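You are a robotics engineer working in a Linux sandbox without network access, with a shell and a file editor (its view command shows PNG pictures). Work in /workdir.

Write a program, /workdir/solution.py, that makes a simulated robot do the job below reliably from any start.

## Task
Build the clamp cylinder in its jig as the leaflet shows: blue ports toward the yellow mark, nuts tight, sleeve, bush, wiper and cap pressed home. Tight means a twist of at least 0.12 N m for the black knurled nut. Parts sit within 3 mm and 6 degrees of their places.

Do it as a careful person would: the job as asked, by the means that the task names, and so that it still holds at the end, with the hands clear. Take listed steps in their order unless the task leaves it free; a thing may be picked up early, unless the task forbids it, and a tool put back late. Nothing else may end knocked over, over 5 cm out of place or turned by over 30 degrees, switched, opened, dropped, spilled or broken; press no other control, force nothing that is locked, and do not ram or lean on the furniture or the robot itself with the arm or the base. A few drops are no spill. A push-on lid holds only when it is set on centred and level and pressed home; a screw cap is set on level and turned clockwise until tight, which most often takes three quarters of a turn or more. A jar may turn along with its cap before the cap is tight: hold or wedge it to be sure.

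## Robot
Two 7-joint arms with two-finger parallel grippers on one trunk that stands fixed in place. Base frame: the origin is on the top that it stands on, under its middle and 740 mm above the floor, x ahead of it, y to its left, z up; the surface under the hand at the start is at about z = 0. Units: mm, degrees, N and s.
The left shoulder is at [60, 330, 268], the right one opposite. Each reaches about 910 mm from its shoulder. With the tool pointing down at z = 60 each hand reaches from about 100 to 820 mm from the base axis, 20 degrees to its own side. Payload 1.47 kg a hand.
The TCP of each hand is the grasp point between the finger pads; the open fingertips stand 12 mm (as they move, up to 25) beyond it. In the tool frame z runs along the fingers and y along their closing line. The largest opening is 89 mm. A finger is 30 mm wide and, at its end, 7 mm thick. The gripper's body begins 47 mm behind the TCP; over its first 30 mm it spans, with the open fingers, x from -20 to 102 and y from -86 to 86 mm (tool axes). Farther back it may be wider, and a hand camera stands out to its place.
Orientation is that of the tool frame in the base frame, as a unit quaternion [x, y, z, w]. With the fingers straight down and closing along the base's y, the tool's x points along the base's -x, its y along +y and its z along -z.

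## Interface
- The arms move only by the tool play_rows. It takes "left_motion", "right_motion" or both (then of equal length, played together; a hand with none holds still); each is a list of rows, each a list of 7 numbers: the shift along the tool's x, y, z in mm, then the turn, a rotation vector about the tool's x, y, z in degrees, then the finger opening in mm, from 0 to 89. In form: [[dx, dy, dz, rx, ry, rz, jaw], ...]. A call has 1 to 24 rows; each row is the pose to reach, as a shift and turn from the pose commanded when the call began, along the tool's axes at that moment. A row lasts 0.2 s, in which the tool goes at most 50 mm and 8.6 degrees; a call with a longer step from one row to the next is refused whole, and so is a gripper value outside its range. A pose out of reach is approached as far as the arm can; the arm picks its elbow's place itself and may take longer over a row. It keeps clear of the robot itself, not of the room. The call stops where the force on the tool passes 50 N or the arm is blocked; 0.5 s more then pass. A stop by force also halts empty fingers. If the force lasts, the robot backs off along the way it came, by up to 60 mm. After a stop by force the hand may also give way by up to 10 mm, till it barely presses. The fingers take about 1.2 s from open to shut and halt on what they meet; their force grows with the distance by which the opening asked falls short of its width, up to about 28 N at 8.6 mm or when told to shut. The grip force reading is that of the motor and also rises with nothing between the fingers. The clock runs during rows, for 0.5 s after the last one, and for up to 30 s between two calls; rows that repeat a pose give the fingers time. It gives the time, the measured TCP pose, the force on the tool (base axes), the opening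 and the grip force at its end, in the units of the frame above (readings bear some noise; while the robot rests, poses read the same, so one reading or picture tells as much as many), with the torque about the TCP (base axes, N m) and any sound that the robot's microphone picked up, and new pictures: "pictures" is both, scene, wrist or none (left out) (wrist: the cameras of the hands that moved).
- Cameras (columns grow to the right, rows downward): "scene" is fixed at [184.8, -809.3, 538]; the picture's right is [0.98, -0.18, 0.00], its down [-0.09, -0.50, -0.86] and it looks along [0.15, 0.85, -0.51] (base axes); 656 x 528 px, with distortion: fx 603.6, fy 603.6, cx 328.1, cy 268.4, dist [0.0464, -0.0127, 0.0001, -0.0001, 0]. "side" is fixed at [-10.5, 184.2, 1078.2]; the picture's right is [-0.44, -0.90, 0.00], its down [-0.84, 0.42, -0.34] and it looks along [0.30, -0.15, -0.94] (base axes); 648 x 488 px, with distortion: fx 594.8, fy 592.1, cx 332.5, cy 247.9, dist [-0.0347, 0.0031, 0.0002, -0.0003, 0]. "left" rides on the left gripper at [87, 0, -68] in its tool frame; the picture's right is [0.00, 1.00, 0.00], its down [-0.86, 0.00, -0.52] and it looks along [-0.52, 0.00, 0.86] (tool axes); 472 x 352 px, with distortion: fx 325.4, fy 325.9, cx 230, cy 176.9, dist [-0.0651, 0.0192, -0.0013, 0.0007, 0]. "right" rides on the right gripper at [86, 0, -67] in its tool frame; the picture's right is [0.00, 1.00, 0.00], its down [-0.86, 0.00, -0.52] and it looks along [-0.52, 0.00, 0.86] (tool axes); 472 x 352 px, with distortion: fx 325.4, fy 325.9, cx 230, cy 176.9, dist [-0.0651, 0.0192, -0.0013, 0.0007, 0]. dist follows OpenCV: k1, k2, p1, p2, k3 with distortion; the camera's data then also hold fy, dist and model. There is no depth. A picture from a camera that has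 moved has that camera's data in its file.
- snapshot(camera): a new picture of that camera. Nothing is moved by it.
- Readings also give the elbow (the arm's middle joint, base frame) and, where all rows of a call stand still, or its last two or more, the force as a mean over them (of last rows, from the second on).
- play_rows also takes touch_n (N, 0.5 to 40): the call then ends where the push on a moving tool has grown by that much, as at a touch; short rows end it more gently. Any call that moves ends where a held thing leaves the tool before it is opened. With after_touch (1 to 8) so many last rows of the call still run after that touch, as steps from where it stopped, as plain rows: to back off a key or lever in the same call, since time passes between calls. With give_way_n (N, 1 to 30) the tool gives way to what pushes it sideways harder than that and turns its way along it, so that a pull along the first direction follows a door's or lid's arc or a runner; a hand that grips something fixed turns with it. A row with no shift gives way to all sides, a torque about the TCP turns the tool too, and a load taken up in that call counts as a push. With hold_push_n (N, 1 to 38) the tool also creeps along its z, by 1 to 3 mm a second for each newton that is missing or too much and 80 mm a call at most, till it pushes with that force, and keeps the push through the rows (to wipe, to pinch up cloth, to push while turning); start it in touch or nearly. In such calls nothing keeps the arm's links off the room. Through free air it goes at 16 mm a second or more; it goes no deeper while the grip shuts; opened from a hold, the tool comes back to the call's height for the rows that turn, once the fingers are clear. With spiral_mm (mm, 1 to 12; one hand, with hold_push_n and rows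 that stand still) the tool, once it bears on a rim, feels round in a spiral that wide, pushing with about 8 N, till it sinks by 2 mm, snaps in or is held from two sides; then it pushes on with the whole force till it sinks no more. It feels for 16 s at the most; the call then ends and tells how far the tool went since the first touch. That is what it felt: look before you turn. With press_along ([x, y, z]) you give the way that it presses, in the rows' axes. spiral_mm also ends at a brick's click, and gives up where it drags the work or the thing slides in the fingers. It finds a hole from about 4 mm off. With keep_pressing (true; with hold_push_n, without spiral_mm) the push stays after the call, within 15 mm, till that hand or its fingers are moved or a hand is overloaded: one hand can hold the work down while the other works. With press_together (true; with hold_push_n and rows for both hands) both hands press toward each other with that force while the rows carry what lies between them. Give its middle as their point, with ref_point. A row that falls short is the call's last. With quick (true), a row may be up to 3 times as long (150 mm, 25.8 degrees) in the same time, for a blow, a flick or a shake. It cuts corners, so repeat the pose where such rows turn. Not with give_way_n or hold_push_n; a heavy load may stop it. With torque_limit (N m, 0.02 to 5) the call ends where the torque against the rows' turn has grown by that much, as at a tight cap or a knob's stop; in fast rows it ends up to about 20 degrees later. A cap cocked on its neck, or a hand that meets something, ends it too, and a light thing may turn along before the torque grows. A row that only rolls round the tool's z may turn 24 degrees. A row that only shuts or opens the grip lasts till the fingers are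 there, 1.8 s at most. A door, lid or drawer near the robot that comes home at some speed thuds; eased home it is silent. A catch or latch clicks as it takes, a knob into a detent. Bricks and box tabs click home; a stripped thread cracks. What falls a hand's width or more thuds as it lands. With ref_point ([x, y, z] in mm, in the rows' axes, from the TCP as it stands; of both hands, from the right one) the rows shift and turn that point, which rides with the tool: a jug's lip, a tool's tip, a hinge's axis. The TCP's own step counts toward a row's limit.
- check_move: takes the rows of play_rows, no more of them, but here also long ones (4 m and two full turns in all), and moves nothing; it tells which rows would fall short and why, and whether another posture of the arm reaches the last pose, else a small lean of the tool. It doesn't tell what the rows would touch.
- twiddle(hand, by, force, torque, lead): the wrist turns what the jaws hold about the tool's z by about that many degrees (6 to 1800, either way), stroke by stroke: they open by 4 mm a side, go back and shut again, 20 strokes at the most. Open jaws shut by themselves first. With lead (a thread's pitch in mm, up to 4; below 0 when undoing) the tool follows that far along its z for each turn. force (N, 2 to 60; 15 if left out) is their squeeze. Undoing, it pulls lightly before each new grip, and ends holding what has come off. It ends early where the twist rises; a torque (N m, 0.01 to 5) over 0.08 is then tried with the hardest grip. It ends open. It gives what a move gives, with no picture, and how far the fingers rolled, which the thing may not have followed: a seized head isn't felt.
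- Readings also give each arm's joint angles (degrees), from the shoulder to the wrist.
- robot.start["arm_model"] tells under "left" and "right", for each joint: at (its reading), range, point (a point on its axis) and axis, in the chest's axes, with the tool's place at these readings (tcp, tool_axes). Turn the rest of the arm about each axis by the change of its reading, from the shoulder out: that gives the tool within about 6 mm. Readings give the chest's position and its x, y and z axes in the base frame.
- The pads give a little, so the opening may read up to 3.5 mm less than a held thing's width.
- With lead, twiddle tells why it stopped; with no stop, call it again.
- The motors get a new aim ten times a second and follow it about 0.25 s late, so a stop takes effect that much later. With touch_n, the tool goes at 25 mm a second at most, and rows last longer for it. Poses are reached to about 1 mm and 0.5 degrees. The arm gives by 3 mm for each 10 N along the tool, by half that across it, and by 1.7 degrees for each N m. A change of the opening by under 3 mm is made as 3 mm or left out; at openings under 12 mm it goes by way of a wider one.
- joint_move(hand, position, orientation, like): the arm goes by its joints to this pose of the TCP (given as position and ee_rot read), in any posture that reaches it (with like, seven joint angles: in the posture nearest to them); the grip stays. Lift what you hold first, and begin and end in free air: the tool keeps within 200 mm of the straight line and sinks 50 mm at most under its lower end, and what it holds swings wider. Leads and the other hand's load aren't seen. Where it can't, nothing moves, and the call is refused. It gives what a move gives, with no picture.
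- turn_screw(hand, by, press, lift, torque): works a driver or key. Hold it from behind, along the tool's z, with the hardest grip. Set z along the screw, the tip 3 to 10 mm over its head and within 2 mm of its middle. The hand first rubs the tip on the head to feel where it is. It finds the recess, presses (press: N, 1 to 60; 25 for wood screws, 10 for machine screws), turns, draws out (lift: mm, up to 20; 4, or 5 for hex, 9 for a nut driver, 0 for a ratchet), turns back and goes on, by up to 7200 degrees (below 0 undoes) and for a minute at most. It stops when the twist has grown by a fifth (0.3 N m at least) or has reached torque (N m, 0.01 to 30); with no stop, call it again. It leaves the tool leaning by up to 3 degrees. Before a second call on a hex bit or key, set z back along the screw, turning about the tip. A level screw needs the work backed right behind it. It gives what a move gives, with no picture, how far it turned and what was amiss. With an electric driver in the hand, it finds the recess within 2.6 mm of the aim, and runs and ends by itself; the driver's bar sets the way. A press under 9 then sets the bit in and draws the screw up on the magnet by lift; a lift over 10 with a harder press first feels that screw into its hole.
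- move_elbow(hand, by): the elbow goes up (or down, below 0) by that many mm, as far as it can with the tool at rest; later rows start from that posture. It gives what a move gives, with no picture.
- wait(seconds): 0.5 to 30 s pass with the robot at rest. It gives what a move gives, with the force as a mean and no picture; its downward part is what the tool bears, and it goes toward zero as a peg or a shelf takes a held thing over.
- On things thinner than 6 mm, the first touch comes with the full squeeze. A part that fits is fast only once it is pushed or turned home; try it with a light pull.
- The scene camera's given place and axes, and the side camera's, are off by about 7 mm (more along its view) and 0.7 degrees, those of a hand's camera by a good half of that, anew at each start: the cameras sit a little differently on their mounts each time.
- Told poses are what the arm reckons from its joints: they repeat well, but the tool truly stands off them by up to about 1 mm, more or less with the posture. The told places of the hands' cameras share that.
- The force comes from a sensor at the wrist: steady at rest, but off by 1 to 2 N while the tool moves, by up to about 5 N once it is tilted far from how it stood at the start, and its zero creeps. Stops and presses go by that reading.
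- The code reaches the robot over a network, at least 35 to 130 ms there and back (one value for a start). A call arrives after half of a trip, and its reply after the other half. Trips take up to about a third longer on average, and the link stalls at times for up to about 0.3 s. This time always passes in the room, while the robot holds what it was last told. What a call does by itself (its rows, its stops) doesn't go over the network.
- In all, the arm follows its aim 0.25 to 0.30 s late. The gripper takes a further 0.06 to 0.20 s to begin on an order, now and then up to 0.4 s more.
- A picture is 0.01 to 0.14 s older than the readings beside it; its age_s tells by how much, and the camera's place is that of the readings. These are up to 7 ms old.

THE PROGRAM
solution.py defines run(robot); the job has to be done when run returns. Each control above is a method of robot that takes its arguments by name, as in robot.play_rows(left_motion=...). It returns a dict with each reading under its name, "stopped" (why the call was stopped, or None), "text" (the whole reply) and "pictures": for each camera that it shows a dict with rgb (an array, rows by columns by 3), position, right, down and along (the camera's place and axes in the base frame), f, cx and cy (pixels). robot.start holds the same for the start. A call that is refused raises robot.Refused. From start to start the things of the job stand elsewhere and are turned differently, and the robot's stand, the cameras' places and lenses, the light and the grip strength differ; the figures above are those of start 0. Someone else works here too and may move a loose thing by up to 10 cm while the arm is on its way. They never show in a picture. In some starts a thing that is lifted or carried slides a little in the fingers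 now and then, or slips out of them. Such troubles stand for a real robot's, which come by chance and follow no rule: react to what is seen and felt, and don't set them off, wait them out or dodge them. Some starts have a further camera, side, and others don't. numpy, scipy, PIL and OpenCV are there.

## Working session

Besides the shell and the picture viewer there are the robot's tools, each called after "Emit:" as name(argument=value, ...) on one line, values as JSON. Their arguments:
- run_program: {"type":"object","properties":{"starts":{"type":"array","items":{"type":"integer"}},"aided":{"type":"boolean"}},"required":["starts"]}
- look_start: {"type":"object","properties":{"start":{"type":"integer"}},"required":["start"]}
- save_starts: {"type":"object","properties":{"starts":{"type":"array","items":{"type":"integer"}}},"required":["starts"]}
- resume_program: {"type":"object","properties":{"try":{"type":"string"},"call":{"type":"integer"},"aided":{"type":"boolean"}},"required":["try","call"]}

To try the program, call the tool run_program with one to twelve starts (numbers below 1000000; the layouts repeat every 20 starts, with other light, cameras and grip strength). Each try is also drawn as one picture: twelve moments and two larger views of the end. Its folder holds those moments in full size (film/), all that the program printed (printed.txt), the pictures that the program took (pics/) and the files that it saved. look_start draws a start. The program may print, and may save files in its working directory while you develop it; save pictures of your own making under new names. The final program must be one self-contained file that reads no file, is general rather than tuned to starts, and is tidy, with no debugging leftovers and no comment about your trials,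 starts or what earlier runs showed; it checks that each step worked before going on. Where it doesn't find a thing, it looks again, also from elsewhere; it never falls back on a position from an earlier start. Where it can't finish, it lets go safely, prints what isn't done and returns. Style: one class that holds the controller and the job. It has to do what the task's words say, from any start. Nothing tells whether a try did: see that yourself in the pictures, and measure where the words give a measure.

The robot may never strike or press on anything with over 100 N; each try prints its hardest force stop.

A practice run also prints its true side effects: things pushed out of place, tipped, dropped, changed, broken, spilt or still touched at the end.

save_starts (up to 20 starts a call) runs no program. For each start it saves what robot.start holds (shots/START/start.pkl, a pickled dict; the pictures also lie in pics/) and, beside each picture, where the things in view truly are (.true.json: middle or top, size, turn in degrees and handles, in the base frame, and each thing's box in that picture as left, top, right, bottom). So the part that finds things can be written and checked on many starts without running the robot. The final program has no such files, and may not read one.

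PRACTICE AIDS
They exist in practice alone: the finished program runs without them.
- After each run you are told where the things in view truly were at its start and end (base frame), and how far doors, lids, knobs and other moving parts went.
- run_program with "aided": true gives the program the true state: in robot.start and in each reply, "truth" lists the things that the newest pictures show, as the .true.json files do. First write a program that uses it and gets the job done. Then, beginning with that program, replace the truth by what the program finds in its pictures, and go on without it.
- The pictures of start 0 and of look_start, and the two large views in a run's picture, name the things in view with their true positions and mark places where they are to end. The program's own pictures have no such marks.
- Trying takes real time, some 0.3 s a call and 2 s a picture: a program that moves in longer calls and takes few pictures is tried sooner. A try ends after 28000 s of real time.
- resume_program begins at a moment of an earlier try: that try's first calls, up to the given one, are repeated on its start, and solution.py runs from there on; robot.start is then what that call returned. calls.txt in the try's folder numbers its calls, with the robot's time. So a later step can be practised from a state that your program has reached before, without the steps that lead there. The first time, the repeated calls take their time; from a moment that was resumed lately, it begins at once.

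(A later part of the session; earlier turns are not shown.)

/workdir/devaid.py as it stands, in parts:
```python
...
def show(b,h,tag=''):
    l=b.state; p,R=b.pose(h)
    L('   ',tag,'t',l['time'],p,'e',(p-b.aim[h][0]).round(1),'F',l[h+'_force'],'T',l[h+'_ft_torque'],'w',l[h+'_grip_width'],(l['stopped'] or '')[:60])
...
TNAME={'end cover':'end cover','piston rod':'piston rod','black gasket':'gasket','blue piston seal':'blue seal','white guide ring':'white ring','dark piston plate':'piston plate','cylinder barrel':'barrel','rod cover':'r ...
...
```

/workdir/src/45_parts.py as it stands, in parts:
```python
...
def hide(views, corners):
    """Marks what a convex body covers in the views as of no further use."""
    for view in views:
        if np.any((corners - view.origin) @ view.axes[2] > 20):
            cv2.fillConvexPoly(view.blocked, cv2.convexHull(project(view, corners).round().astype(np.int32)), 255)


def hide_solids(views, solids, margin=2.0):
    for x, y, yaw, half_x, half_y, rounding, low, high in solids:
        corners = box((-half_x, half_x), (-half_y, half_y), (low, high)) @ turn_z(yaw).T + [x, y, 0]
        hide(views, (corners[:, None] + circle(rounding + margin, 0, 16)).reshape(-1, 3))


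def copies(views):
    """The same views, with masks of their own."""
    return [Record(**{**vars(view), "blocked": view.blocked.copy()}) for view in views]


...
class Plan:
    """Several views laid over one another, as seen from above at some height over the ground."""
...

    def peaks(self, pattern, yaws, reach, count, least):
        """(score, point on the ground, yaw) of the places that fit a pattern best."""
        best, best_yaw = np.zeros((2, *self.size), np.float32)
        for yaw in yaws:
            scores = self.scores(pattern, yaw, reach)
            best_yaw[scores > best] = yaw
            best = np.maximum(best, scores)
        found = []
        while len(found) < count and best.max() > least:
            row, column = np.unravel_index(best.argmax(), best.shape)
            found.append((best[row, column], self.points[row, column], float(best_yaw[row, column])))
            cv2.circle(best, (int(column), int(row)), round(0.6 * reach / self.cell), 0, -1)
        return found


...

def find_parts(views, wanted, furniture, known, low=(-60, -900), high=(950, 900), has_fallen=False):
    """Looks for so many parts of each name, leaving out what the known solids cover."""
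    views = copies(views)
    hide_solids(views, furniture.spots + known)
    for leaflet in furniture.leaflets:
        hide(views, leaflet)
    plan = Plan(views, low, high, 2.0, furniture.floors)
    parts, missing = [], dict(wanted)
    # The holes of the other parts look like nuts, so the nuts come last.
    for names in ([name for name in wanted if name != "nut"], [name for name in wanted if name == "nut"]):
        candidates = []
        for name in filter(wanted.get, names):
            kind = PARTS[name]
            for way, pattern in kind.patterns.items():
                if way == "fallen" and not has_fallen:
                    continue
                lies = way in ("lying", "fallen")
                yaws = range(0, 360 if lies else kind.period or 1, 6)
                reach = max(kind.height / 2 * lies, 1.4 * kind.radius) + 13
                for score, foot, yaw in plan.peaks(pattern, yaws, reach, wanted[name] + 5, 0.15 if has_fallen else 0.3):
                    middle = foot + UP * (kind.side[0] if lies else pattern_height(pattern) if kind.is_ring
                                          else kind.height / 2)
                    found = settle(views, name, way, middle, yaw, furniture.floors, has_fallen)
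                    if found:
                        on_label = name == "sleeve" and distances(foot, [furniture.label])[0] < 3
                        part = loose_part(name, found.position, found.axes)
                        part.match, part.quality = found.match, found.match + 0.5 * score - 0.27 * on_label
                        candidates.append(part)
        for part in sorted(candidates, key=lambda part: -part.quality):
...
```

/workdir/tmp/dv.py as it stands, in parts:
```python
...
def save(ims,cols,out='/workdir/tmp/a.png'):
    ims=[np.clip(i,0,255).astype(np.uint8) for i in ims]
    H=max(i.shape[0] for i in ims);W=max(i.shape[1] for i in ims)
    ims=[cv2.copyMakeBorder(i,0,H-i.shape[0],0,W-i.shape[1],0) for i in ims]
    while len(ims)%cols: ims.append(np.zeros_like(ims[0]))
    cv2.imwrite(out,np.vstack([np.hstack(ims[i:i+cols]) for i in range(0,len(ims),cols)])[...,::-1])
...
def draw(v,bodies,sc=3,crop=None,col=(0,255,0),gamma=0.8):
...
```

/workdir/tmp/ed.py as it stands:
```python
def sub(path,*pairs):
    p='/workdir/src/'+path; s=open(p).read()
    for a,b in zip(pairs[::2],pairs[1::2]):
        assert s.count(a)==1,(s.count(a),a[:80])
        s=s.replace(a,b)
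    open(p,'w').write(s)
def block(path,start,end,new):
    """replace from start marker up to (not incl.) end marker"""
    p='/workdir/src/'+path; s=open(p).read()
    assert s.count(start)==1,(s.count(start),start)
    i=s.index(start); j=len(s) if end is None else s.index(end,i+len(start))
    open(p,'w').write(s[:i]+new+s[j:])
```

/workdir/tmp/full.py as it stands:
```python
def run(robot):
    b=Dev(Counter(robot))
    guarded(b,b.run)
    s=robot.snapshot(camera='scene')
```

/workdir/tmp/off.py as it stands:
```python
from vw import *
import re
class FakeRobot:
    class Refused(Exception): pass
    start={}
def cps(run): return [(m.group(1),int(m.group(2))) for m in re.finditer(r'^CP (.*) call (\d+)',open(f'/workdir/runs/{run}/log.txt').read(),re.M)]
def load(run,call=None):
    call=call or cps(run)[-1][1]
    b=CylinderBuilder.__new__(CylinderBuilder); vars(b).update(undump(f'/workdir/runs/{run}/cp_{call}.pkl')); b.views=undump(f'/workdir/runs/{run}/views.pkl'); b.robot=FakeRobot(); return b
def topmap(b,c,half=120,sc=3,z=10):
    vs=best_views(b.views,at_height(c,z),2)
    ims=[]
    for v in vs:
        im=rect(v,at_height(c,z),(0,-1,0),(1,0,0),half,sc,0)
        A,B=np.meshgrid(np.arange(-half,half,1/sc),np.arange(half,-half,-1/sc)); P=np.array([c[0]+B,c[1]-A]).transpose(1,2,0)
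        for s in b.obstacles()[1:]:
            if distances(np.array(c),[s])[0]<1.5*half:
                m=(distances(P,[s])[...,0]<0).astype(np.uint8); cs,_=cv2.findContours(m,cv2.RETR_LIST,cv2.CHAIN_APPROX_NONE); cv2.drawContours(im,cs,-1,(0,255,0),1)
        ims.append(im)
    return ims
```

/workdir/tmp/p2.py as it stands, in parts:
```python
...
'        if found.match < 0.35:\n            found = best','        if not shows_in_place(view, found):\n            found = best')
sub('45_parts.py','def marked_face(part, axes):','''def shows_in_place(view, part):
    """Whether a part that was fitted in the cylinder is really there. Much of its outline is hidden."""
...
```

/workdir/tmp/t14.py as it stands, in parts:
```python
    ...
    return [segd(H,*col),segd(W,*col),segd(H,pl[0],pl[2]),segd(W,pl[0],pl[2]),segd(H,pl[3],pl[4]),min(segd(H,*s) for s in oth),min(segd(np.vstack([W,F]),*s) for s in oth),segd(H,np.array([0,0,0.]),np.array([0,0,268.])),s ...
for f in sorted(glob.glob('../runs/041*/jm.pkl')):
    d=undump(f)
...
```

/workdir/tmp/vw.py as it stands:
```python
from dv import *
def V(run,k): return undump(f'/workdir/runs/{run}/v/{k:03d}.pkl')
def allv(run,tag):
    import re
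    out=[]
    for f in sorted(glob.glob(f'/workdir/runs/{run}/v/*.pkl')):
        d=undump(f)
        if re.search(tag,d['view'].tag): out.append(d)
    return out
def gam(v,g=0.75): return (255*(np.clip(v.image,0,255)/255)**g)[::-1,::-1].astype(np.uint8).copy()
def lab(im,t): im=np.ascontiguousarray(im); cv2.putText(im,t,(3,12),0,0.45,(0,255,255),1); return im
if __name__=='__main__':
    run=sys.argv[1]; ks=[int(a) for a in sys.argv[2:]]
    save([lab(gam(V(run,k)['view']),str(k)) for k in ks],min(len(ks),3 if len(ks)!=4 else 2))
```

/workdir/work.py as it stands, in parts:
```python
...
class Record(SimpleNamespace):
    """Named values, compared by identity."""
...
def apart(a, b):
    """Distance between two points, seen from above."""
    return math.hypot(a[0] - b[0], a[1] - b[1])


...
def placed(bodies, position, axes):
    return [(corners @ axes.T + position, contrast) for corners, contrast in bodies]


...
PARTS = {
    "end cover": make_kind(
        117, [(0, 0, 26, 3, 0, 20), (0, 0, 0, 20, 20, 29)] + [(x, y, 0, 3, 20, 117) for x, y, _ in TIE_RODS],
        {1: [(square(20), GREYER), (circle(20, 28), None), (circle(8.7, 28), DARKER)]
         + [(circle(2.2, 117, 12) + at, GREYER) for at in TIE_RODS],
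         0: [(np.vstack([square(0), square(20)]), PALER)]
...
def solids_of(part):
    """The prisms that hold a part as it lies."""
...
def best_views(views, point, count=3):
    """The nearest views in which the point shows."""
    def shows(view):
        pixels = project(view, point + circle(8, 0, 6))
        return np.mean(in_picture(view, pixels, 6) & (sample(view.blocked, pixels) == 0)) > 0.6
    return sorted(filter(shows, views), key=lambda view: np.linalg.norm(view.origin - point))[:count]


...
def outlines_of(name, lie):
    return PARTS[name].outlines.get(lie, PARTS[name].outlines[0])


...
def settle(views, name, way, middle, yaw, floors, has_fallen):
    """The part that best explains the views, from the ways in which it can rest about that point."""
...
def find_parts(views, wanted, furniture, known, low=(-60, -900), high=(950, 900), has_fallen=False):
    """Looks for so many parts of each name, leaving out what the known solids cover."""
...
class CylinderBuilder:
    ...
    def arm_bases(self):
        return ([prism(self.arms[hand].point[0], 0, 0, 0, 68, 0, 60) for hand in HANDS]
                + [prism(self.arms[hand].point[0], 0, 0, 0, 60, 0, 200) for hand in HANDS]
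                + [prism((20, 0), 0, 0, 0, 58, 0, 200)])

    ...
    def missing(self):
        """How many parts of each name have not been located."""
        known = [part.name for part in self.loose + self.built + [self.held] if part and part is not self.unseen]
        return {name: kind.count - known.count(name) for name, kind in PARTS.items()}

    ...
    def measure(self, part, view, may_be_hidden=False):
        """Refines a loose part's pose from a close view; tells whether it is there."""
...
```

View /workdir/tmp/a.png

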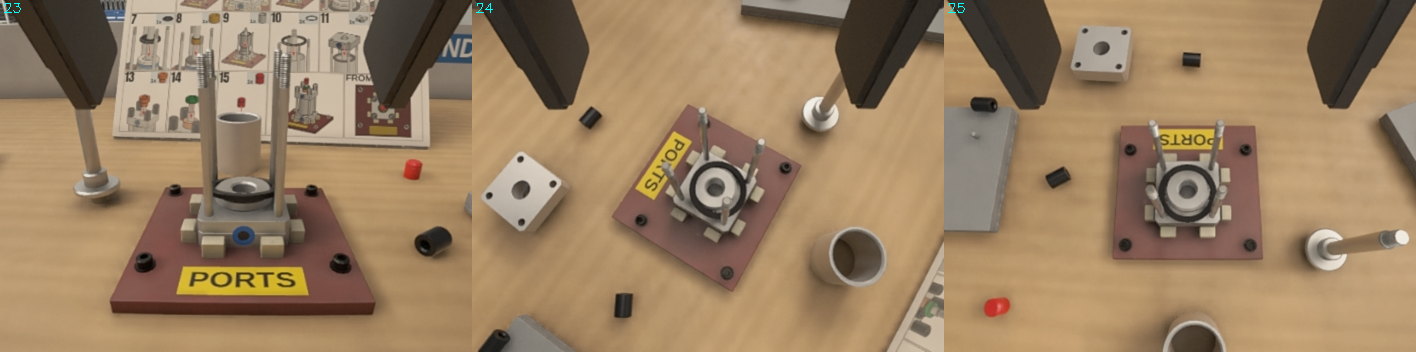

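```bash
cd /workdir && awk '/^CP gasket/{n++} n==1' runs/058_start57/log.txt | sed -n 1,200p | grep -E "nudge|feel|SIGHT|look " | sed -E 's/ T \[[^]]*\]//; s/ +/ /g' | cut -c1-170 | head -40; cat tmp/e7.py; cat tmp/dv.py | head -40
```

```text
 look 20 left end cov[0.9, -0.1, 69.0]t0
 look 21 left end cov[0.9, -0.1, 69.0]t0
 feel->True to [261.8 509.2 45.9] t 100.1 [261.8 509.5 45.5] e [ 0. 0.3 -0.4] F [0.0, -0.1, 0.0] w 64.0 
 feel->True to [349.3 200. 84. ] t 114.2 [349.7 200.2 83.8] e [ 0.4 0.2 -0.2] F [0.0, -0.3, 0.1] w 27.6 
 look 22 left gasket[0.9, 2.9, 37.0]t11
 SIGHT gasket v 22 m0.82 t11 [-1.2 3.4 3.9] true [0.9 2.9 5. ] 11 -> (False, 11)
 nudge(gasket@[347.9 203.5 35.9] z[-0.0, 0.19, 0.98], gasket@[349.1 200.1 32. ] z[0.0, 0.0, 1.0]) t123
 feel->True to [349.1 257.3 48.3] t 137.2 [349.7 257.3 48.6] e [0.6 0. 0.3] F [0.7, 0.0, 0.4] w 0.0 
 feel->False to [349.1 248.8 48.3] t 140.0 [349.4 249.8 48.3] e [ 0.2 0.8 -0.1] F [2.0, 1.0, 2.0] w 0.0 
 look 23 left gasket[0.9, 0.9, 36.0]t9
 SIGHT gasket v 23 m0.51 t10 [-1.3 3.3 4.4] true [0.9 0.9 4. ] 9 -> (False, 10)
 nudge(gasket@[347.8 203.4 36.4] z[-0.06, 0.16, 0.98], gasket@[349.1 200.1 32. ] z[0.0, 0.0, 1.0]) t149
 feel->True to [349.1 257.3 48.3] t 162.3 [349.8 257. 48.4] e [ 0.7 -0.3 0.1] F [0.4, 0.0, 0.4] w 0.0 
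 feel->True to [349.1 248.8 48.3] t 165.9 [348.6 249.5 48.1] e [-0.5 0.7 -0.2] F [0.5, -0.1, 0.2] w 0.0 
 look 24 left gasket[0.9, 0.9, 36.0]t8
 SIGHT gasket v 24 m0.60 t7 [0.6 1.8 4. ] true [0.9 0.9 4. ] 8 -> (False, 7)
 nudge(gasket@[349.7 201.9 36. ] z[0.01, 0.12, 0.99], gasket@[349.1 200.1 32. ] z[0.0, 0.0, 1.0]) t174
 feel->True to [349.1 257.3 48.3] t 188.2 [349.4 257. 48.1] e [ 0.3 -0.3 -0.2] F [0.2, 0.0, 0.1] w 0.0 
 feel->True to [349.1 248.8 48.3] t 190.0 [349.7 248.9 48.1] e [ 0.6 0.1 -0.2] F [0.5, 0.1, 0.3] w 0.0 
 look 25 left gasket[0.9, 0.9, 36.0]t8
 SIGHT gasket v 25 m0.60 t7 [0.6 1.9 4.3] true [0.9 0.9 4. ] 8 -> (False, 7)
 nudge(gasket@[349.7 202. 36.3] z[0.01, 0.12, 0.99], gasket@[349.1 200.1 32. ] z[0.0, 0.0, 1.0]) t199
 feel->True to [349.1 257.3 48.3] t 212.3 [349.3 257.3 48. ] e [ 0.2 0. -0.3] F [0.4, -0.1, -0.2] w 0.0 
 feel->True to [349.1 248.8 48.3] t 214.1 [349.2 249. 47.8] e [ 0.1 0.2 -0.5] F [0.5, 0.2, -0.1] w 0.0 
 look 26 left gasket[0.9, -0.1, 36.0]t8
 SIGHT gasket v 26 m0.55 t10 [2.3 2.7 3.7] true [ 0.9 -0.1 4. ] 8 -> (False, 10)
 nudge(gasket@[351.4 202.8 35.7] z[0.07, 0.16, 0.99], gasket@[349.1 200.1 32. ] z[0.0, 0.0, 1.0]) t223
 feel->True to [349.1 257.3 48.3] t 236.4 [349.4 257.2 48. ] e [ 0.3 -0.1 -0.3] F [0.2, 0.3, 0.5] w 0.0 
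 feel->True to [349.1 248.8 48.3] t 238.2 [349.3 248.8 48. ] e [ 0.2 0. -0.3] F [0.2, 0.3, 0.2] w 0.0 
 look 27 left gasket[0.9, -0.1, 32.0]t0
 look 28 left gasket[0.9, -0.1, 32.0]t0
 feel->True to [481.7 410.8 110.8] t 253.2 [481.6 410.6 110.4] e [-0.1 -0.2 -0.4] F [-0.1, 0.1, 0.0] w 24.0 
 look 29 left gasket[0.9, -0.1, 32.0]t0
 look 30 left piston [-1.1, -0.1, 210.0]t0 gasket[0.9, -0.1, 32.0]t0
 feel->False to [348.9 199.9 134.6] t 269.8 [349.1 200. 138.4] e [-0.5 0.2 1. ] F [0.0, 0.5, 3.0] w 12.0 
 look 31 left piston [-0.1, -0.1, 91.0]t0
 SIGHT piston rod v 31 m0.44 t1 [ 1. 0.2 -0.8] true [-0.1 -0.1 0.5] 0 -> (False, 1)
 look 32 left piston [-0.1, -0.1, 91.0]t0
 look 33 left piston [-0.1, -0.1, 91.0]t0
 feel->True to [207.3 619.2 48. ] t 290.6 [207.5 619.5 47.4] e [ 0.2 0.3 -0.6] F [0.1, -0.1, -0.4] w 50.4 
class X(Dev):
    def grip(s,hand,o):
        super().grip(hand,o); show(s,hand,f'grip {o} '+str(s.state[hand+'_grasp_force']))
def run(robot):
    b=resume(robot,X)
    guarded(b,lambda:[b.install(s) for s in STEPS[8:10]]); tail(42)
import sys,glob; sys.path.insert(0,'/workdir')
import work
from work import *
exec(open('/workdir/devaid.py').read())
np.set_printoptions(precision=2,suppress=True,linewidth=200)
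def rect(v,o,ex,ey,half,sc=4,grid=10,gain=1.0):
    hx,hy=(half,half) if np.isscalar(half) else half
    A,B=np.meshgrid(np.arange(-hx,hx,1/sc),np.arange(hy,-hy,-1/sc))
    P=np.array(o,float)+A[...,None]*np.array(ex,float)+B[...,None]*np.array(ey,float)
    uv=project(v,P).astype(np.float32)
    im=np.clip(cv2.remap(v.image,uv[...,0],uv[...,1],cv2.INTER_CUBIC)*gain,0,255).astype(np.uint8)
    if grid:
        ov=im.copy()
        gx=range(-int(hx//grid)*grid,int(hx)+1,grid); gy=range(-int(hy//grid)*grid,int(hy)+1,grid)
        for g in gx: x=int(round((g+hx)*sc)); cv2.line(ov,(x,0),(x,im.shape[0]),(0,255,255),1)
        for g in gy: y=int(round((hy-g)*sc)); cv2.line(ov,(0,y),(im.shape[1],y),(0,255,255),1)
        im=cv2.addWeighted(im,0.75,ov,0.25,0)
        for g in gx: cv2.putText(im,str(g),(int((g+hx)*sc)-8,10),0,0.35,(255,255,0),1)
        for g in gy: cv2.putText(im,str(g),(0,int((hy-g)*sc)+4),0,0.35,(255,255,0),1)
    return im
def save(ims,cols,out='/workdir/tmp/a.png'):
    ims=[np.clip(i,0,255).astype(np.uint8) for i in ims]
    H=max(i.shape[0] for i in ims);W=max(i.shape[1] for i in ims)
    ims=[cv2.copyMakeBorder(i,0,H-i.shape[0],0,W-i.shape[1],0) for i in ims]
    while len(ims)%cols: ims.append(np.zeros_like(ims[0]))
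    cv2.imwrite(out,np.vstack([np.hstack(ims[i:i+cols]) for i in range(0,len(ims),cols)])[...,::-1])
def last(name,k=-1): return undump(sorted(glob.glob(f'/workdir/runs/*/{name}.pkl'))[k])
def draw(v,bodies,sc=3,crop=None,col=(0,255,0),gamma=0.8):
    im=(255*(np.clip(v.image,0,255)/255)**gamma).astype(np.uint8); im=cv2.resize(im,None,fx=sc,fy=sc,interpolation=cv2.INTER_CUBIC)
    allp=[]
    for c,_ in bodies:
        f,s,sh,n=outline(v,c,2.5); p=project(v,c[f]+sh[:,None]*(c[s]-c[f])); allp.append(p)
        for q in (p+0.5)*sc-0.5: cv2.circle(im,(int(round(q[0])),int(round(q[1]))),0 if sc<3 else 1,col,-1)
    if crop is not None:
        p=np.vstack(allp); lo=np.maximum(p.min(0)-crop,0)*sc; hi=np.maximum(p.max(0)+crop,1)*sc
        im=im[int(lo[1]):int(hi[1]),int(lo[0]):int(hi[0])]
    return im[::-1,::-1] if v.camera in HANDS else im
def sv(s): return undump(f'/workdir/data/s{s}.pkl')
```

```bash
cd /workdir/tmp && cat > t50.py <<'E'
from off import *
run='058_start56'
b=load(run,65)
vs=[V(run,k)['view'] for k in range(28,33)]
d=V(run,32)
ph=[p for p in d['loose'] if p.name=='gasket']
for p in d['loose']:
    if PARTS[p.name].is_ring: print(p.name,p.position,p.axes[:,2],getattr(p,'match',None),getattr(p,'quality',None))
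p=ph[-1]
p.views=best_views(vs[:4],p.position)
o=settle(p.views[-2:]+vs[4:],'gasket','upright',p.position,0,b.furniture.floors,True)
print(o.match,o.seen,o.position,o.tilt,len(p.views))
save([draw(v,placed(outlines_of('gasket',1),o.position,o.axes),3,30) for v in p.views[-2:]+vs[4:]],3)
E
python3 t50.py; cd ..; grep -h -A3 "look_closer(" runs/05[3-8]*/log.txt runs/049*/log.txt | grep -E "measure" | sed -E 's/^ +//' | cut -c1-140 | head -60
```

```text
blue seal [313.85 244.1   29.62] [0. 0. 1.] 0.9153846153846154 1.4129130193820365
gasket [397.62 276.79  28.13] [0. 0. 1.] 0.9583333333333334 1.390009661515554
wiper [ 399.75 -416.76   30.06] [-0.  0.  1.] 0.9090909090909091 1.3730090883645145
white ring [344.48 165.96  28.44] [ 0. -0.  1.] 0.8677685950413223 1.3474990819111343
piston plate [481.58 309.65  29.1 ] [0. 0. 1.] 0.8888888888888888 1.2902533345752292
gasket [485.01 302.15  37.83] [-0.5  -0.59  0.63] 0.5957446808510638 0.7217468733483172
0.5 119 [485.77 303.25  33.83] 24.064464653788324 1
measure True end cover@[298.2 266.6  57.3] z[-0.0, 0.0, 1.0] m0.73 n425 err [ 0.2  0.6 -1.7]
measure True piston rod@[662.6 422.5  14.7] z[0.95, 0.27, -0.12] m0.50 n369 err [ 0.6 -0.5  1.7]
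measure True piston rod@[649.7 457.8  13.7] z[0.01, 0.99, -0.13] m0.43 n365 err [-0.3 -1.2  0.7]
measure True piston plate@[454.6 404.3  21.8] z[0.0, 0.0, 1.0] m0.94 n116 err [ 0.6 -0.7  0.8]
measure True gasket@[352.8 227.6   1.8] z[-0.0, -0.0, 1.0] m0.95 n149 err [-0.2 -0.4 -0.2]
measure True nut@[ 220.1 -335.5    8.1] z[-1.0, -0.04, 0.01] m0.84 n68 err [1.1 0.5 1.1]
measure True nut@[177.4 190.2   7.4] z[0.83, 0.55, -0.04] m0.90 n64 err [0.4 1.2 0.4]
measure True sleeve@[242.7  48.3   8.6] z[-0.0, 0.0, 1.0] m0.77 n105 err [-0.3  0.3  1.6]
measure True barrel@[525.7  94.   23.6] z[0.19, 0.98, 0.0] m0.68 n199 err [-0.3 -0.  -0.4]
measure True rod cover@[450.7  74.7  14.7] z[0.0, -0.0, 1.0] m0.98 n371 err [-0.3 -0.3  0.7]
measure True nut@[256.1 107.8   8.6] z[-0.09, 1.0, 0.01] m0.86 n69 err [-0.9 -0.2  1.6]
measure True sleeve@[294.   19.4   8.7] z[0.0, -0.0, 1.0] m0.86 n104 err [-0.   0.4  1.7]
measure True sleeve@[289.7  39.5  10.1] z[-0.93, 0.37, -0.03] m0.56 n38 err [-0.3 -0.5  0.1]
measure True piston rod@[348.4 -70.9  63.2] z[-0.0, -0.0, 1.0] m0.72 n71 err [-0.6  0.1 -0.8]
measure True nut@[320.1 138.3  19.9] z[-0.0, -0.0, 1.0] m0.49 n34 err [33.1 -5.7  1.9]
measure True nut@[477.6 300.3   8.4] z[0.99, -0.17, 0.02] m0.91 n69 err [ 1.6 -0.7  1.4]
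measure True nut@[798.5  78.2   7.6] z[-0.99, 0.16, 0.02] m0.88 n38 err [0.5 0.2 0.6]
measure True sleeve@[471.4 351.6   7.9] z[-0.0, 0.0, 1.0] m0.72 n108 err [ 0.4 -0.4  0.9]
measure True nut@[797.4  78.2   7.5] z[-0.99, 0.16, 0.02] m0.88 n37 err [-0.6  0.2  0.5]
measure True nut@[797.4  78.2   7.6] z[-0.99, 0.15, 0.02] m0.88 n37 err [-0.6  0.2  0.6]
measure True nut@[797.4  78.1   7.6] z[-0.99, 0.15, 0.02] m0.88 n37 err [-0.6  0.1  0.6]
measure True nut@[798.1  78.2   7.6] z[-0.99, 0.17, 0.02] m0.88 n37 err [0.1 0.2 0.6]
measure True nut@[ 534.4 -191.6    8.3] z[0.63, 0.77, 0.02] m0.86 n39 err [99. 99. 99.]
measure True end cover@[345.6  28.7  58.3] z[-0.0, 0.0, 1.0] m0.79 n226 err [ 0.6 -0.3 -0.7]
measure True gasket@[481.7 303.   26.5] z[-0.31, -0.18, 0.93] m0.07 n68 err [84.7 27.  -1.5]
measure True piston plate@[481.  309.   28.7] z[-0.0, 0.0, 1.0] m0.83 n64 err [ 1.   0.  -0.3]
measure True piston plate@[481.  308.9  28.9] z[-0.0, 0.0, 1.0] m0.81 n64 err [ 1.  -0.1 -0.1]
measure True piston plate@[481.2 309.3  28.9] z[-0.0, 0.0, 1.0] m0.83 n64 err [ 1.2  0.3 -0.1]
measure True piston plate@[481.  309.   28.9] z[-0.0, 0.0, 1.0] m0.84 n64 err [ 1.   0.  -0.1]
measure True piston plate@[481.  309.4  28.8] z[-0.0, 0.0, 1.0] m0.77 n64 err [ 1.   0.4 -0.2]
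measure True piston plate@[481.4 309.1  28.9] z[-0.0, 0.0, 1.0] m0.80 n64 err [ 1.4  0.1 -0.1]
measure True piston plate@[480.9 309.2  28.9] z[-0.0, 0.0, 1.0] m0.80 n64 err [ 0.9  0.2 -0.1]
measure True piston plate@[480.9 309.5  28.9] z[-0.0, 0.0, 1.0] m0.77 n64 err [ 0.9  0.5 -0.1]
measure True piston plate@[481.8 309.1  28.6] z[-0.0, 0.0, 1.0] m0.80 n64 err [ 1.8  0.1 -0.4]
measure True piston plate@[481.  309.1  28.9] z[-0.0, 0.0, 1.0] m0.74 n64 err [ 1.   0.1 -0.1]
measure True piston plate@[481.4 309.3  28.9] z[-0.0, 0.0, 1.0] m0.78 n64 err [ 1.4  0.3 -0.1]
measure True piston plate@[481.2 309.3  28.9] z[-0.0, 0.0, 1.0] m0.83 n64 err [ 1.2  0.3 -0.1]
measure True piston plate@[481.3 309.4  28.7] z[-0.0, 0.0, 1.0] m0.75 n64 err [ 1.3  0.4 -0.3]
measure True piston plate@[481.  309.2  28.9] z[-0.0, 0.0, 1.0] m0.75 n64 err [ 1.   0.2 -0.1]
measure True rod cover@[ 453.3 -162.2   14.8] z[0.0, 0.0, 1.0] m0.97 n201 err [0.3 0.8 0.8]
measure True nut@[216.1  60.8   9. ] z[0.95, -0.3, -0.03] m0.88 n38 err [-0.9  0.8  2. ]
measure True nut@[ 232.3 -353.5    7.2] z[0.93, 0.38, -0.01] m0.88 n38 err [0.3 0.5 0.2]
measure True wiper@[ 369.1 -191.6   28.6] z[0.32, 0.51, 0.8] m0.46 n36 err [-0.9 -1.6 -1.4]
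measure True nut@[796.1  77.7   7.8] z[0.99, -0.17, 0.0] m0.88 n38 err [-1.9 -0.3  0.8]
measure True nut@[696.3 111.2   7.7] z[0.95, -0.31, -0.01] m0.88 n38 err [-0.7  0.2  0.7]
measure True sleeve@[ 269.8 -333.     6.9] z[-0.0, -0.0, 1.0] m0.59 n58 err [-0.2  0.  -0.1]
measure True piston rod@[704.  349.7  12.4] z[0.93, -0.34, -0.13] m0.46 n318 err [ 0.  -0.3 -0.6]
measure True piston rod@[704.3 349.7  16.3] z[0.94, -0.33, -0.07] m0.40 n491 err [ 0.3 -0.3  3.3]
measure False piston rod@[704.3 349.7  16.3] z[0.94, -0.33, -0.07] m0.25 n540 err [ 0.3 -0.3  3.3]
measure True piston rod@[703.7 349.7  13. ] z[0.93, -0.34, -0.12] m0.46 n351 err [-0.3 -0.3 -0. ]
measure True piston rod@[704.2 349.7  16.1] z[0.94, -0.34, -0.09] m0.40 n525 err [ 0.2 -0.3  3.1]
measure False piston rod@[704.2 349.7  16.1] z[0.94, -0.34, -0.09] m0.26 n541 err [ 0.2 -0.3  3.1]
measure True piston rod@[703.7 349.3  11.7] z[0.93, -0.33, -0.13] m0.49 n351 err [-0.3 -0.7 -1.3]
measure True piston rod@[703.7 349.3  11.9] z[0.93, -0.33, -0.13] m0.43 n523 err [-0.3 -0.7 -1.1]
measure True piston rod@[703.6 348.3  12. ] z[0.93, -0.34, -0.13] m0.32 n540 err [-0.4 -1.7 -1. ]
measure True piston rod@[703.4 346.2  11.6] z[0.94, -0.32, -0.13] m0.31 n516 err [-0.6 -3.8 -1.4]
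measure False piston rod@[703.4 346.2  11.6] z[0.94, -0.32, -0.13] m0.28 n516 err [-0.6 -3.8 -1.4]
measure True piston rod@[703.8 349.6  12.2] z[0.93, -0.34, -0.13] m0.52 n349 err [-0.2 -0.4 -0.8]
measure True piston rod@[703.7 349.7  12.3] z[0.93, -0.34, -0.13] m0.45 n523 err [-0.3 -0.3 -0.7]
measure False piston rod@[703.7 349.7  12.3] z[0.93, -0.34, -0.13] m0.29 n538 err [-0.3 -0.3 -0.7]
```

```bash
cd /workdir/tmp && cat > t51.py <<'E'
from off import *
import time
runs=sys.argv[1:]
for run in runs:
    c=cps(run)
    call=[k for n,k in c if n=='end cover'][0]
    b=load(run,call)
    views=[v for v in b.views]
    far=sorted(views,key=lambda v:v.origin[1])
    for name in PARTS:
        wanted={n:int(n==name) for n in PARTS}
        known=[p for p in b.loose if wanted['nut'] or wanted[p.name] or not PARTS[p.name].is_ring]
        known=b.arm_bases()+[s for p in known for s in solids_of(p)]
        for g in range(0,len(far),4):
            vs=far[g:g+4]
            pts=np.array([v.origin+v.axes[2]*(-v.origin[2]/v.axes[2][2]) for v in vs]); m=pts.mean(0)[:2]
            f=find_parts(vs,wanted,b.furniture,known,m-260,m+260,has_fallen=True)
            for p in f:
                p.views=best_views(vs,p.position)
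                others=[v for v in best_views(views,p.position,8) if v not in p.views]
                near=min(b.loose,key=lambda q:apart(q.position,p.position))
                ok=None
                if others:
                    q=Record(**vars(p)); ok=b.measure(q,others[0])
                print(run,name,p.position.round(),f'tilt{np.degrees(np.arccos(abs(p.axes[2,2]))):.0f} m{p.match:.2f} q{p.quality:.2f}','near',near.name,round(apart(near.position,p.position)),'measure',ok,flush=True)
E
(time python3 t51.py 058_start56 058_start50 > t51a.txt 2>&1 &  time python3 t51.py 058_start57 058_start51 > t51b.txt 2>&1; wait); cat t51a.txt t51b.txt
```

```text
058_start56 rod cover [ 404. -294.   47.] tilt88 m0.68 q1.06 near nut 67 measure True
058_start56 rod cover [414. 149.  31.] tilt84 m0.61 q0.91 near gasket 52 measure False
058_start56 rod cover [474. 330.  51.] tilt76 m0.50 q0.83 near piston plate 21 measure None
058_start56 barrel [ 404. -297.   42.] tilt90 m0.69 q1.02 near nut 70 measure True
058_start56 barrel [332. 136.  42.] tilt89 m0.50 q0.83 near white ring 32 measure True
058_start56 piston rod [421. 152.  31.] tilt83 m0.30 q0.76 near gasket 47 measure True
058_start56 piston rod [516. 311.  24.] tilt82 m0.34 q0.73 near piston plate 34 measure None
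058_start56 sleeve [ 400. -417.   28.] tilt0 m0.60 q0.95 near wiper 0 measure None
058_start56 sleeve [345. -69.  20.] tilt89 m0.57 q0.80 near end cover 98 measure True
058_start56 nut [322. 105.   8.] tilt90 m0.57 q0.81 near white ring 65 measure True
058_start50 rod cover [575. 265.  47.] tilt89 m0.48 q0.86 near piston plate 101 measure True
058_start50 rod cover [549. 395.  47.] tilt89 m0.54 q0.88 near piston plate 32 measure None
058_start50 barrel [ 436. -181.   39.] tilt90 m0.50 q0.81 near nut 73 measure True
058_start50 barrel [360. 258.  42.] tilt88 m0.42 q0.79 near white ring 21 measure False
058_start50 piston rod [538. 245.  33.] tilt82 m0.35 q0.74 near gasket 80 measure True
058_start50 sleeve [ 492. -300.   29.] tilt0 m0.53 q0.78 near wiper 0 measure None
058_start50 sleeve [338.  29.  20.] tilt88 m0.64 q0.71 near barrel 66 measure True
058_start50 nut [ 447. -150.    9.] tilt90 m0.88 q1.30 near nut 106 measure True
058_start50 nut [ 448. -151.    6.] tilt90 m0.90 q1.34 near nut 105 measure True
058_start50 nut [ 446. -152.    8.] tilt89 m0.61 q1.07 near nut 104 measure True
058_start57 end cover [322. 460.  45.] tilt90 m0.30 q0.77 near gasket 78 measure True
058_start57 end cover [178. 598.  45.] tilt84 m0.27 q0.71 near blue seal 36 measure None
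058_start57 rod cover [377. 454.  31.] tilt76 m0.45 q0.84 near end cover 97 measure True
058_start57 rod cover [202. 636.  49.] tilt85 m0.49 q0.83 near blue seal 18 measure None
058_start57 barrel [319. 463.  42.] tilt89 m0.40 q0.76 near gasket 73 measure False
058_start57 piston rod [223. 648.  31.] tilt82 m0.32 q0.72 near blue seal 33 measure None
058_start57 sleeve [288. 229.  20.] tilt88 m0.59 q0.82 near nut 87 measure True
058_start51 rod cover [ 297. -460.   48.] tilt86 m0.44 q0.72 near wiper 92 measure None
058_start51 rod cover [ 368. -284.   32.] tilt0 m0.57 q0.81 near nut 82 measure True
058_start51 rod cover [243. 263.  47.] tilt90 m0.46 q0.79 near blue seal 28 measure None
058_start51 barrel [ 374. -284.   42.] tilt89 m0.55 q0.81 near nut 78 measure False
058_start51 barrel [298. 135.  42.] tilt89 m0.46 q0.76 near white ring 35 measure True
058_start51 barrel [240. 247.  41.] tilt89 m0.49 q0.74 near blue seal 25 measure None
058_start51 piston rod [ 340. -258.   31.] tilt85 m0.26 q0.73 near rod cover 62 measure True
058_start51 piston rod [378. 155.  31.] tilt84 m0.26 q0.72 near gasket 53 measure True
058_start51 piston rod [254. 280.  31.] tilt83 m0.32 q0.71 near blue seal 36 measure None
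058_start51 sleeve [ 362. -395.   27.] tilt0 m0.51 q0.75 near wiper 0 measure None
real	0m55.973s
user	0m54.658s
sys	0m0.322s

real	1m0.649s
user	0m59.981s
sys	0m0.338s
```

```bash
cd /workdir/tmp && cp -r ../src ../data/src_058b && cat > p1.py <<'E'
from ed import *
sub('45_parts.py',
'''    def peaks(self, pattern, yaws, reach, count, least):
        """(score, point on the ground, yaw) of the places that fit a pattern best."""
        best, best_yaw = np.zeros((2, *self.size), np.float32)
        for yaw in yaws:
            scores = self.scores(pattern, yaw, reach)
''','''    def peaks(self, pattern, yaws, reach, count, least, earlier=None):
        """(score, point on the ground, yaw) of the places that fit a pattern best, and better than in an earlier plan."""
        best, best_yaw = np.zeros((2, *self.size), np.float32)
        for yaw in yaws:
            scores = self.scores(pattern, yaw, reach)
            if earlier:
                scores -= np.maximum(cv2.dilate(earlier.scores(pattern, yaw, reach), np.ones((7, 7))), 0)
''',
'''def find_parts(views, wanted, furniture, known, low=(-60, -900), high=(950, 900), has_fallen=False):
    """Looks for so many parts of each name, leaving out what the known solids cover."""
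    views = copies(views)
    hide_solids(views, furniture.spots + known)
    for leaflet in furniture.leaflets:
        hide(views, leaflet)
    plan = Plan(views, low, high, 2.0, furniture.floors)
''','''def find_parts(views, wanted, furniture, known, window=None, earlier_views=()):
    """Looks for so many parts of each name, leaving out what the known solids cover or the earlier views show.

    Within a window, given by two corners, they may have fallen and rest in any way.
    """
    views, earlier_views, has_fallen = copies(views), copies(earlier_views), window is not None
    hide_solids(views + earlier_views, furniture.spots + known)
    for leaflet in furniture.leaflets:
        hide(views + earlier_views, leaflet)
    plan, earlier = (some and Plan(some, *(window or ((-60, -900), (950, 900))), 2.0, furniture.floors)
                     for some in (views, earlier_views))
''',
'''                for score, foot, yaw in plan.peaks(pattern, yaws, reach, wanted[name] + 5, 0.15 if has_fallen else 0.3):
''','''                least = 0.15 if has_fallen else 0.3
                for score, foot, yaw in plan.peaks(pattern, yaws, reach, wanted[name] + 5, least, earlier):
''')
E
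python3 p1.py; cd ..; python3 build.py tmp/full.py; cd tmp; cat > t52.py <<'E'
from off import *
import time
def searches(run):
    out=[]
    for m in re.finditer(r'add_parts\(\[(view[\dview,]+)\], \[([^\]]*)\], \[([^\]]*)\]',open(f'/workdir/runs/{run}/log.txt').read()):
        out.append(([int(x) for x in re.findall(r'\d+',m.group(1))],np.array(m.group(2).split(),float),np.array(m.group(3).split(),float)))
    return out
mode=sys.argv[1]
for run in sys.argv[2:]:
    S=searches(run)
    if not S: continue
    b=load(run,cps(run)[0][1]); stock=[(p.name,solids_of(p)) for p in b.loose]
    if mode=='ph': S=S[::2][:4]
    for ks,lo,hi in S:
        ds=[V(run,k) for k in ks]; vs=[d['view'] for d in ds]; d=ds[-1]
        b.loose,b.built,b.held,b.unseen=d['loose'],d['built'],d['held'],None
        miss=b.missing()
        W=[miss] if mode=='true' else [{n:int(n==name) for n in PARTS} for name in PARTS if not miss[name]]
        for wanted in W:
            if not any(wanted.values()): continue
            known=[p for p in b.loose if wanted['nut'] or wanted[p.name] or not PARTS[p.name].is_ring]
            known=b.arm_bases()+[s for p in known+b.built for s in solids_of(p)]
            E=copies(b.views); hide_solids(E,[s for n,ss in stock if wanted[n] for s in ss],6)
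            res=[]
            for e in ((),E):
                t=time.time(); f=find_parts(vs,wanted,b.furniture,known,(lo,hi),e); t=time.time()-t
                txt=[]
                for p in f:
                    T=[x for v in vs for x in (v.truth or []) if TNAME.get(x['name'])==p.name]; err=min([np.linalg.norm(p.position-x['centre']) for x in T]+[99])
                    txt.append(f'{p.name}{p.position.round().tolist()} m{p.match:.2f} q{p.quality:.2f} err{err:.0f}')
                res.append(' '.join(txt) or '-')
            if mode=='true' or res!=['-','-']: print(run,ks[-1],[n for n in wanted if wanted[n]] if mode=='true' else '',' || '.join(res),f'{t:.1f}s',flush=True)
E
ls ../runs/*/v -d | sed 's/..\/runs\///; s/\/v//' | tr '\n' ' '; R=$(cd ../runs; grep -l "add_parts(\[view[0-9]" 04[9]*/log.txt 05*/log.txt | sed 's/\/log.txt//' | while read r; do [ -f $r/views.pkl ] && grep -q "^CP clear" $r/log.txt && echo $r; done); echo; echo $R
(timeout 550 python3 t52.py true $R > t52a.txt 2>&1 &  timeout 550 python3 t52.py ph 058_start56 058_start60 058_start73 053_start41 > t52b.txt 2>&1; wait); cat t52a.txt; echo; cat t52b.txt
```

```text
2394 lines
040_start10 040_start15 040_start16 040_start17 042_start0 042_start10 042_start13 042_start2 042_start9 043_start0 044_start0 047_start10 048_start10 048_start11 048_start16 048_start17 049_start0 049_start13 049_start2 049_start5 050_start2 051_start5 052_start5 053_start40 053_start41 053_start43 053_start44 053_start46 053_start47 054_start43 055_start41 056_start44 056_start48 056_start49 056_start52 056_start54 056_start58 056_start59 057_start58 058_start50 058_start51 058_start55 058_start56 058_start57 058_start60 058_start73 058_start78 
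049_start0 049_start13 049_start2 049_start5 053_start40 053_start41 053_start43 053_start44 053_start46 053_start47 056_start44 056_start48 056_start49 056_start52 056_start54 056_start58 056_start59 058_start50 058_start51 058_start55 058_start56 058_start57 058_start60 058_start73 058_start78
049_start0 28 ['piston rod'] piston rod[705.0, 350.0, 13.0] m0.66 q1.04 err1 || piston rod[705.0, 350.0, 13.0] m0.66 q1.04 err1 0.8s
049_start0 32 ['piston rod'] piston rod[704.0, 350.0, 13.0] m0.71 q1.23 err1 || piston rod[704.0, 350.0, 13.0] m0.71 q1.23 err1 0.8s
049_start0 36 ['piston rod'] piston rod[704.0, 349.0, 13.0] m0.68 q1.20 err1 || piston rod[704.0, 349.0, 13.0] m0.68 q1.20 err1 0.8s
049_start0 42 ['piston rod'] piston rod[704.0, 349.0, 13.0] m0.71 q1.24 err1 || piston rod[704.0, 349.0, 13.0] m0.71 q1.24 err1 0.8s
049_start0 46 ['piston rod'] piston rod[704.0, 349.0, 13.0] m0.70 q1.22 err1 || piston rod[704.0, 349.0, 13.0] m0.70 q1.22 err1 0.8s
049_start0 50 ['piston rod'] piston rod[704.0, 349.0, 13.0] m0.69 q1.21 err1 || piston rod[704.0, 349.0, 13.0] m0.69 q1.21 err1 0.8s
049_start13 92 ['rod cover'] rod cover[547.0, -45.0, 14.0] m0.95 q1.48 err1 || rod cover[547.0, -45.0, 14.0] m0.95 q1.48 err1 1.3s
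053_start40 18 ['end cover'] end cover[298.0, 266.0, 59.0] m0.83 q1.29 err1 || end cover[298.0, 266.0, 59.0] m0.83 q1.29 err1 1.8s
053_start40 32 ['piston rod'] piston rod[663.0, 422.0, 13.0] m0.49 q0.99 err1 || piston rod[663.0, 422.0, 13.0] m0.49 q0.99 err1 0.9s
053_start40 38 ['piston rod'] piston rod[650.0, 460.0, 13.0] m0.52 q1.03 err1 || piston rod[650.0, 460.0, 13.0] m0.52 q1.03 err1 0.9s
053_start40 52 ['piston plate'] piston plate[455.0, 404.0, 21.0] m0.89 q1.35 err1 || piston plate[455.0, 404.0, 21.0] m0.89 q1.35 err1 0.4s
053_start40 65 ['gasket'] gasket[353.0, 228.0, 2.0] m0.93 q1.22 err0 || gasket[353.0, 228.0, 2.0] m0.93 q1.22 err0 1.1s
053_start40 89 ['nut'] nut[220.0, -335.0, 8.0] m0.82 q1.24 err1 || nut[220.0, -335.0, 8.0] m0.82 q1.24 err1 0.4s
053_start41 18 ['nut'] nut[177.0, 190.0, 8.0] m0.84 q1.23 err1 || nut[177.0, 190.0, 8.0] m0.84 q1.23 err1 0.4s
053_start43 43 ['sleeve'] sleeve[244.0, 48.0, 7.0] m0.90 q1.35 err1 || sleeve[244.0, 48.0, 7.0] m0.90 q1.35 err1 0.4s
053_start47 48 ['barrel'] barrel[525.0, 94.0, 24.0] m0.82 q1.24 err1 || barrel[525.0, 94.0, 24.0] m0.82 q1.24 err1 1.1s
053_start47 62 ['rod cover'] rod cover[450.0, 75.0, 14.0] m0.97 q1.51 err1 || rod cover[450.0, 75.0, 14.0] m0.97 q1.51 err1 1.3s
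053_start47 73 ['nut'] nut[256.0, 108.0, 8.0] m0.85 q1.25 err2 || nut[256.0, 108.0, 8.0] m0.85 q1.25 err2 0.3s
056_start44 50 ['sleeve'] sleeve[294.0, 20.0, 7.0] m0.77 q1.19 err1 || sleeve[294.0, 20.0, 7.0] m0.77 q1.19 err1 0.4s
056_start54 68 ['nut'] nut[478.0, 300.0, 8.0] m0.81 q1.20 err2 || nut[478.0, 300.0, 8.0] m0.81 q1.20 err2 0.6s
056_start59 46 ['sleeve'] sleeve[471.0, 352.0, 7.0] m0.55 q1.03 err0 || sleeve[471.0, 352.0, 7.0] m0.55 q1.03 err0 0.4s
058_start51 56 ['nut'] nut[534.0, -192.0, 8.0] m0.83 q1.25 err99 || nut[534.0, -192.0, 8.0] m0.83 q1.25 err99 0.6s
058_start60 50 ['rod cover'] rod cover[453.0, -162.0, 14.0] m0.97 q1.49 err1 || rod cover[453.0, -162.0, 14.0] m0.97 q1.49 err1 1.2s
058_start60 66 ['nut'] - || - 0.3s
058_start60 67 ['nut'] - || - 0.4s
058_start60 68 ['nut'] nut[216.0, 60.0, 8.0] m0.86 q1.29 err1 || nut[216.0, 60.0, 8.0] m0.86 q1.29 err1 0.5s
058_start60 80 ['nut'] nut[232.0, -354.0, 8.0] m0.85 q1.28 err1 || nut[232.0, -354.0, 8.0] m0.85 q1.28 err1 0.3s
058_start73 15 ['wiper'] - || - 0.3s
058_start73 16 ['wiper'] - || - 0.3s
058_start73 17 ['wiper'] - || - 0.3s
058_start73 18 ['wiper'] - || - 0.3s
058_start73 19 ['wiper'] - || - 0.3s
058_start73 20 ['wiper'] wiper[367.0, -196.0, 16.0] m0.69 q1.18 err15 || wiper[367.0, -196.0, 16.0] m0.69 q1.18 err15 0.5s

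058_start56 24  piston rod[375.0, 128.0, 13.0] m0.37 q0.80 err99 || - 0.8s
058_start56 24  sleeve[346.0, -127.0, 20.0] m0.74 q0.93 err99 || - 0.4s
058_start56 28  rod cover[412.0, -330.0, 47.0] m0.46 q0.74 err99 || - 1.2s
058_start56 28  barrel[407.0, -325.0, 45.0] m0.45 q0.70 err99 || - 1.1s
058_start56 28  piston rod[427.0, -354.0, 31.0] m0.36 q0.75 err99 || - 0.9s
058_start56 30  rod cover[433.0, -439.0, 32.0] m0.46 q0.78 err99 || - 1.5s
058_start56 30  piston rod[374.0, -294.0, 19.0] m0.33 q0.73 err99 || - 1.0s
058_start56 30  sleeve[399.0, -418.0, 28.0] m0.62 q1.04 err99 || sleeve[399.0, -418.0, 28.0] m0.62 q0.70 err99 0.3s
058_start60 50  end cover[452.0, -162.0, 59.0] m0.29 q0.75 err99 || - 1.8s
058_start60 50  barrel[458.0, -167.0, 23.0] m0.31 q0.71 err99 || - 1.1s
058_start60 50  piston rod[296.0, -119.0, 31.0] m0.34 q0.74 err99 || - 0.8s
058_start60 50  sleeve[319.0, -240.0, 28.0] m0.64 q1.07 err99 || sleeve[319.0, -240.0, 28.0] m0.64 q0.85 err99 0.4s
058_start60 50  nut[449.0, -161.0, 10.0] m0.46 q0.83 err99 || - 0.5s
058_start60 67  rod cover[337.0, -186.0, 47.0] m0.45 q0.78 err99 || - 1.3s
058_start60 67  barrel[327.0, -136.0, 44.0] m0.44 q0.75 err99 || - 1.2s
058_start60 67  piston rod[235.0, -168.0, 31.0] m0.43 q0.80 err99 || - 0.9s
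058_start60 67  sleeve[291.0, 24.0, 18.0] m0.80 q0.92 err83 || - 0.3s
058_start60 80  end cover[333.0, -268.0, 45.0] m0.26 q0.74 err99 || - 1.5s
058_start60 80  rod cover[342.0, -238.0, 47.0] m0.47 q0.80 err99 || rod cover[351.0, -233.0, 47.0] m0.45 q0.72 err99 1.2s
058_start60 80  barrel[333.0, -297.0, 45.0] m0.51 q0.83 err99 || - 1.2s
058_start60 80  piston rod[351.0, -261.0, 31.0] m0.29 q0.71 err99 || - 0.9s
058_start73 15  end cover[370.0, 223.0, 45.0] m0.17 q0.72 err99 || - 1.9s
058_start73 15  barrel[376.0, -79.0, 24.0] m0.43 q0.74 err99 || - 1.3s
058_start73 15  piston plate[341.0, 344.0, 31.0] m0.64 q0.84 err78 || - 0.3s
058_start73 15  sleeve[346.0, 121.0, 20.0] m0.69 q0.81 err99 || - 0.2s
058_start73 17  rod cover[220.0, 250.0, 32.0] m0.47 q0.86 err99 || - 1.8s
058_start73 17  piston rod[279.0, -111.0, 13.0] m0.36 q0.76 err99 || - 1.0s
058_start73 17  sleeve[346.0, 74.0, 20.0] m0.61 q0.72 err99 || - 0.3s
058_start73 17  nut[368.0, -151.0, 8.0] m0.52 q1.01 err99 || - 0.6s
058_start73 19  rod cover[446.0, 314.0, 44.0] m0.57 q0.87 err99 || rod cover[249.0, 373.0, 47.0] m0.42 q0.75 err99 1.4s
058_start73 19  nut[229.0, 277.0, 26.0] m0.57 q0.73 err99 || - 0.5s
053_start41 18  barrel[315.0, 44.0, 42.0] m0.68 q1.05 err99 || barrel[315.0, 44.0, 42.0] m0.67 q0.87 err99 1.2s
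053_start41 18  sleeve[296.0, 176.0, 20.0] m0.70 q0.82 err99 || - 0.3s
```

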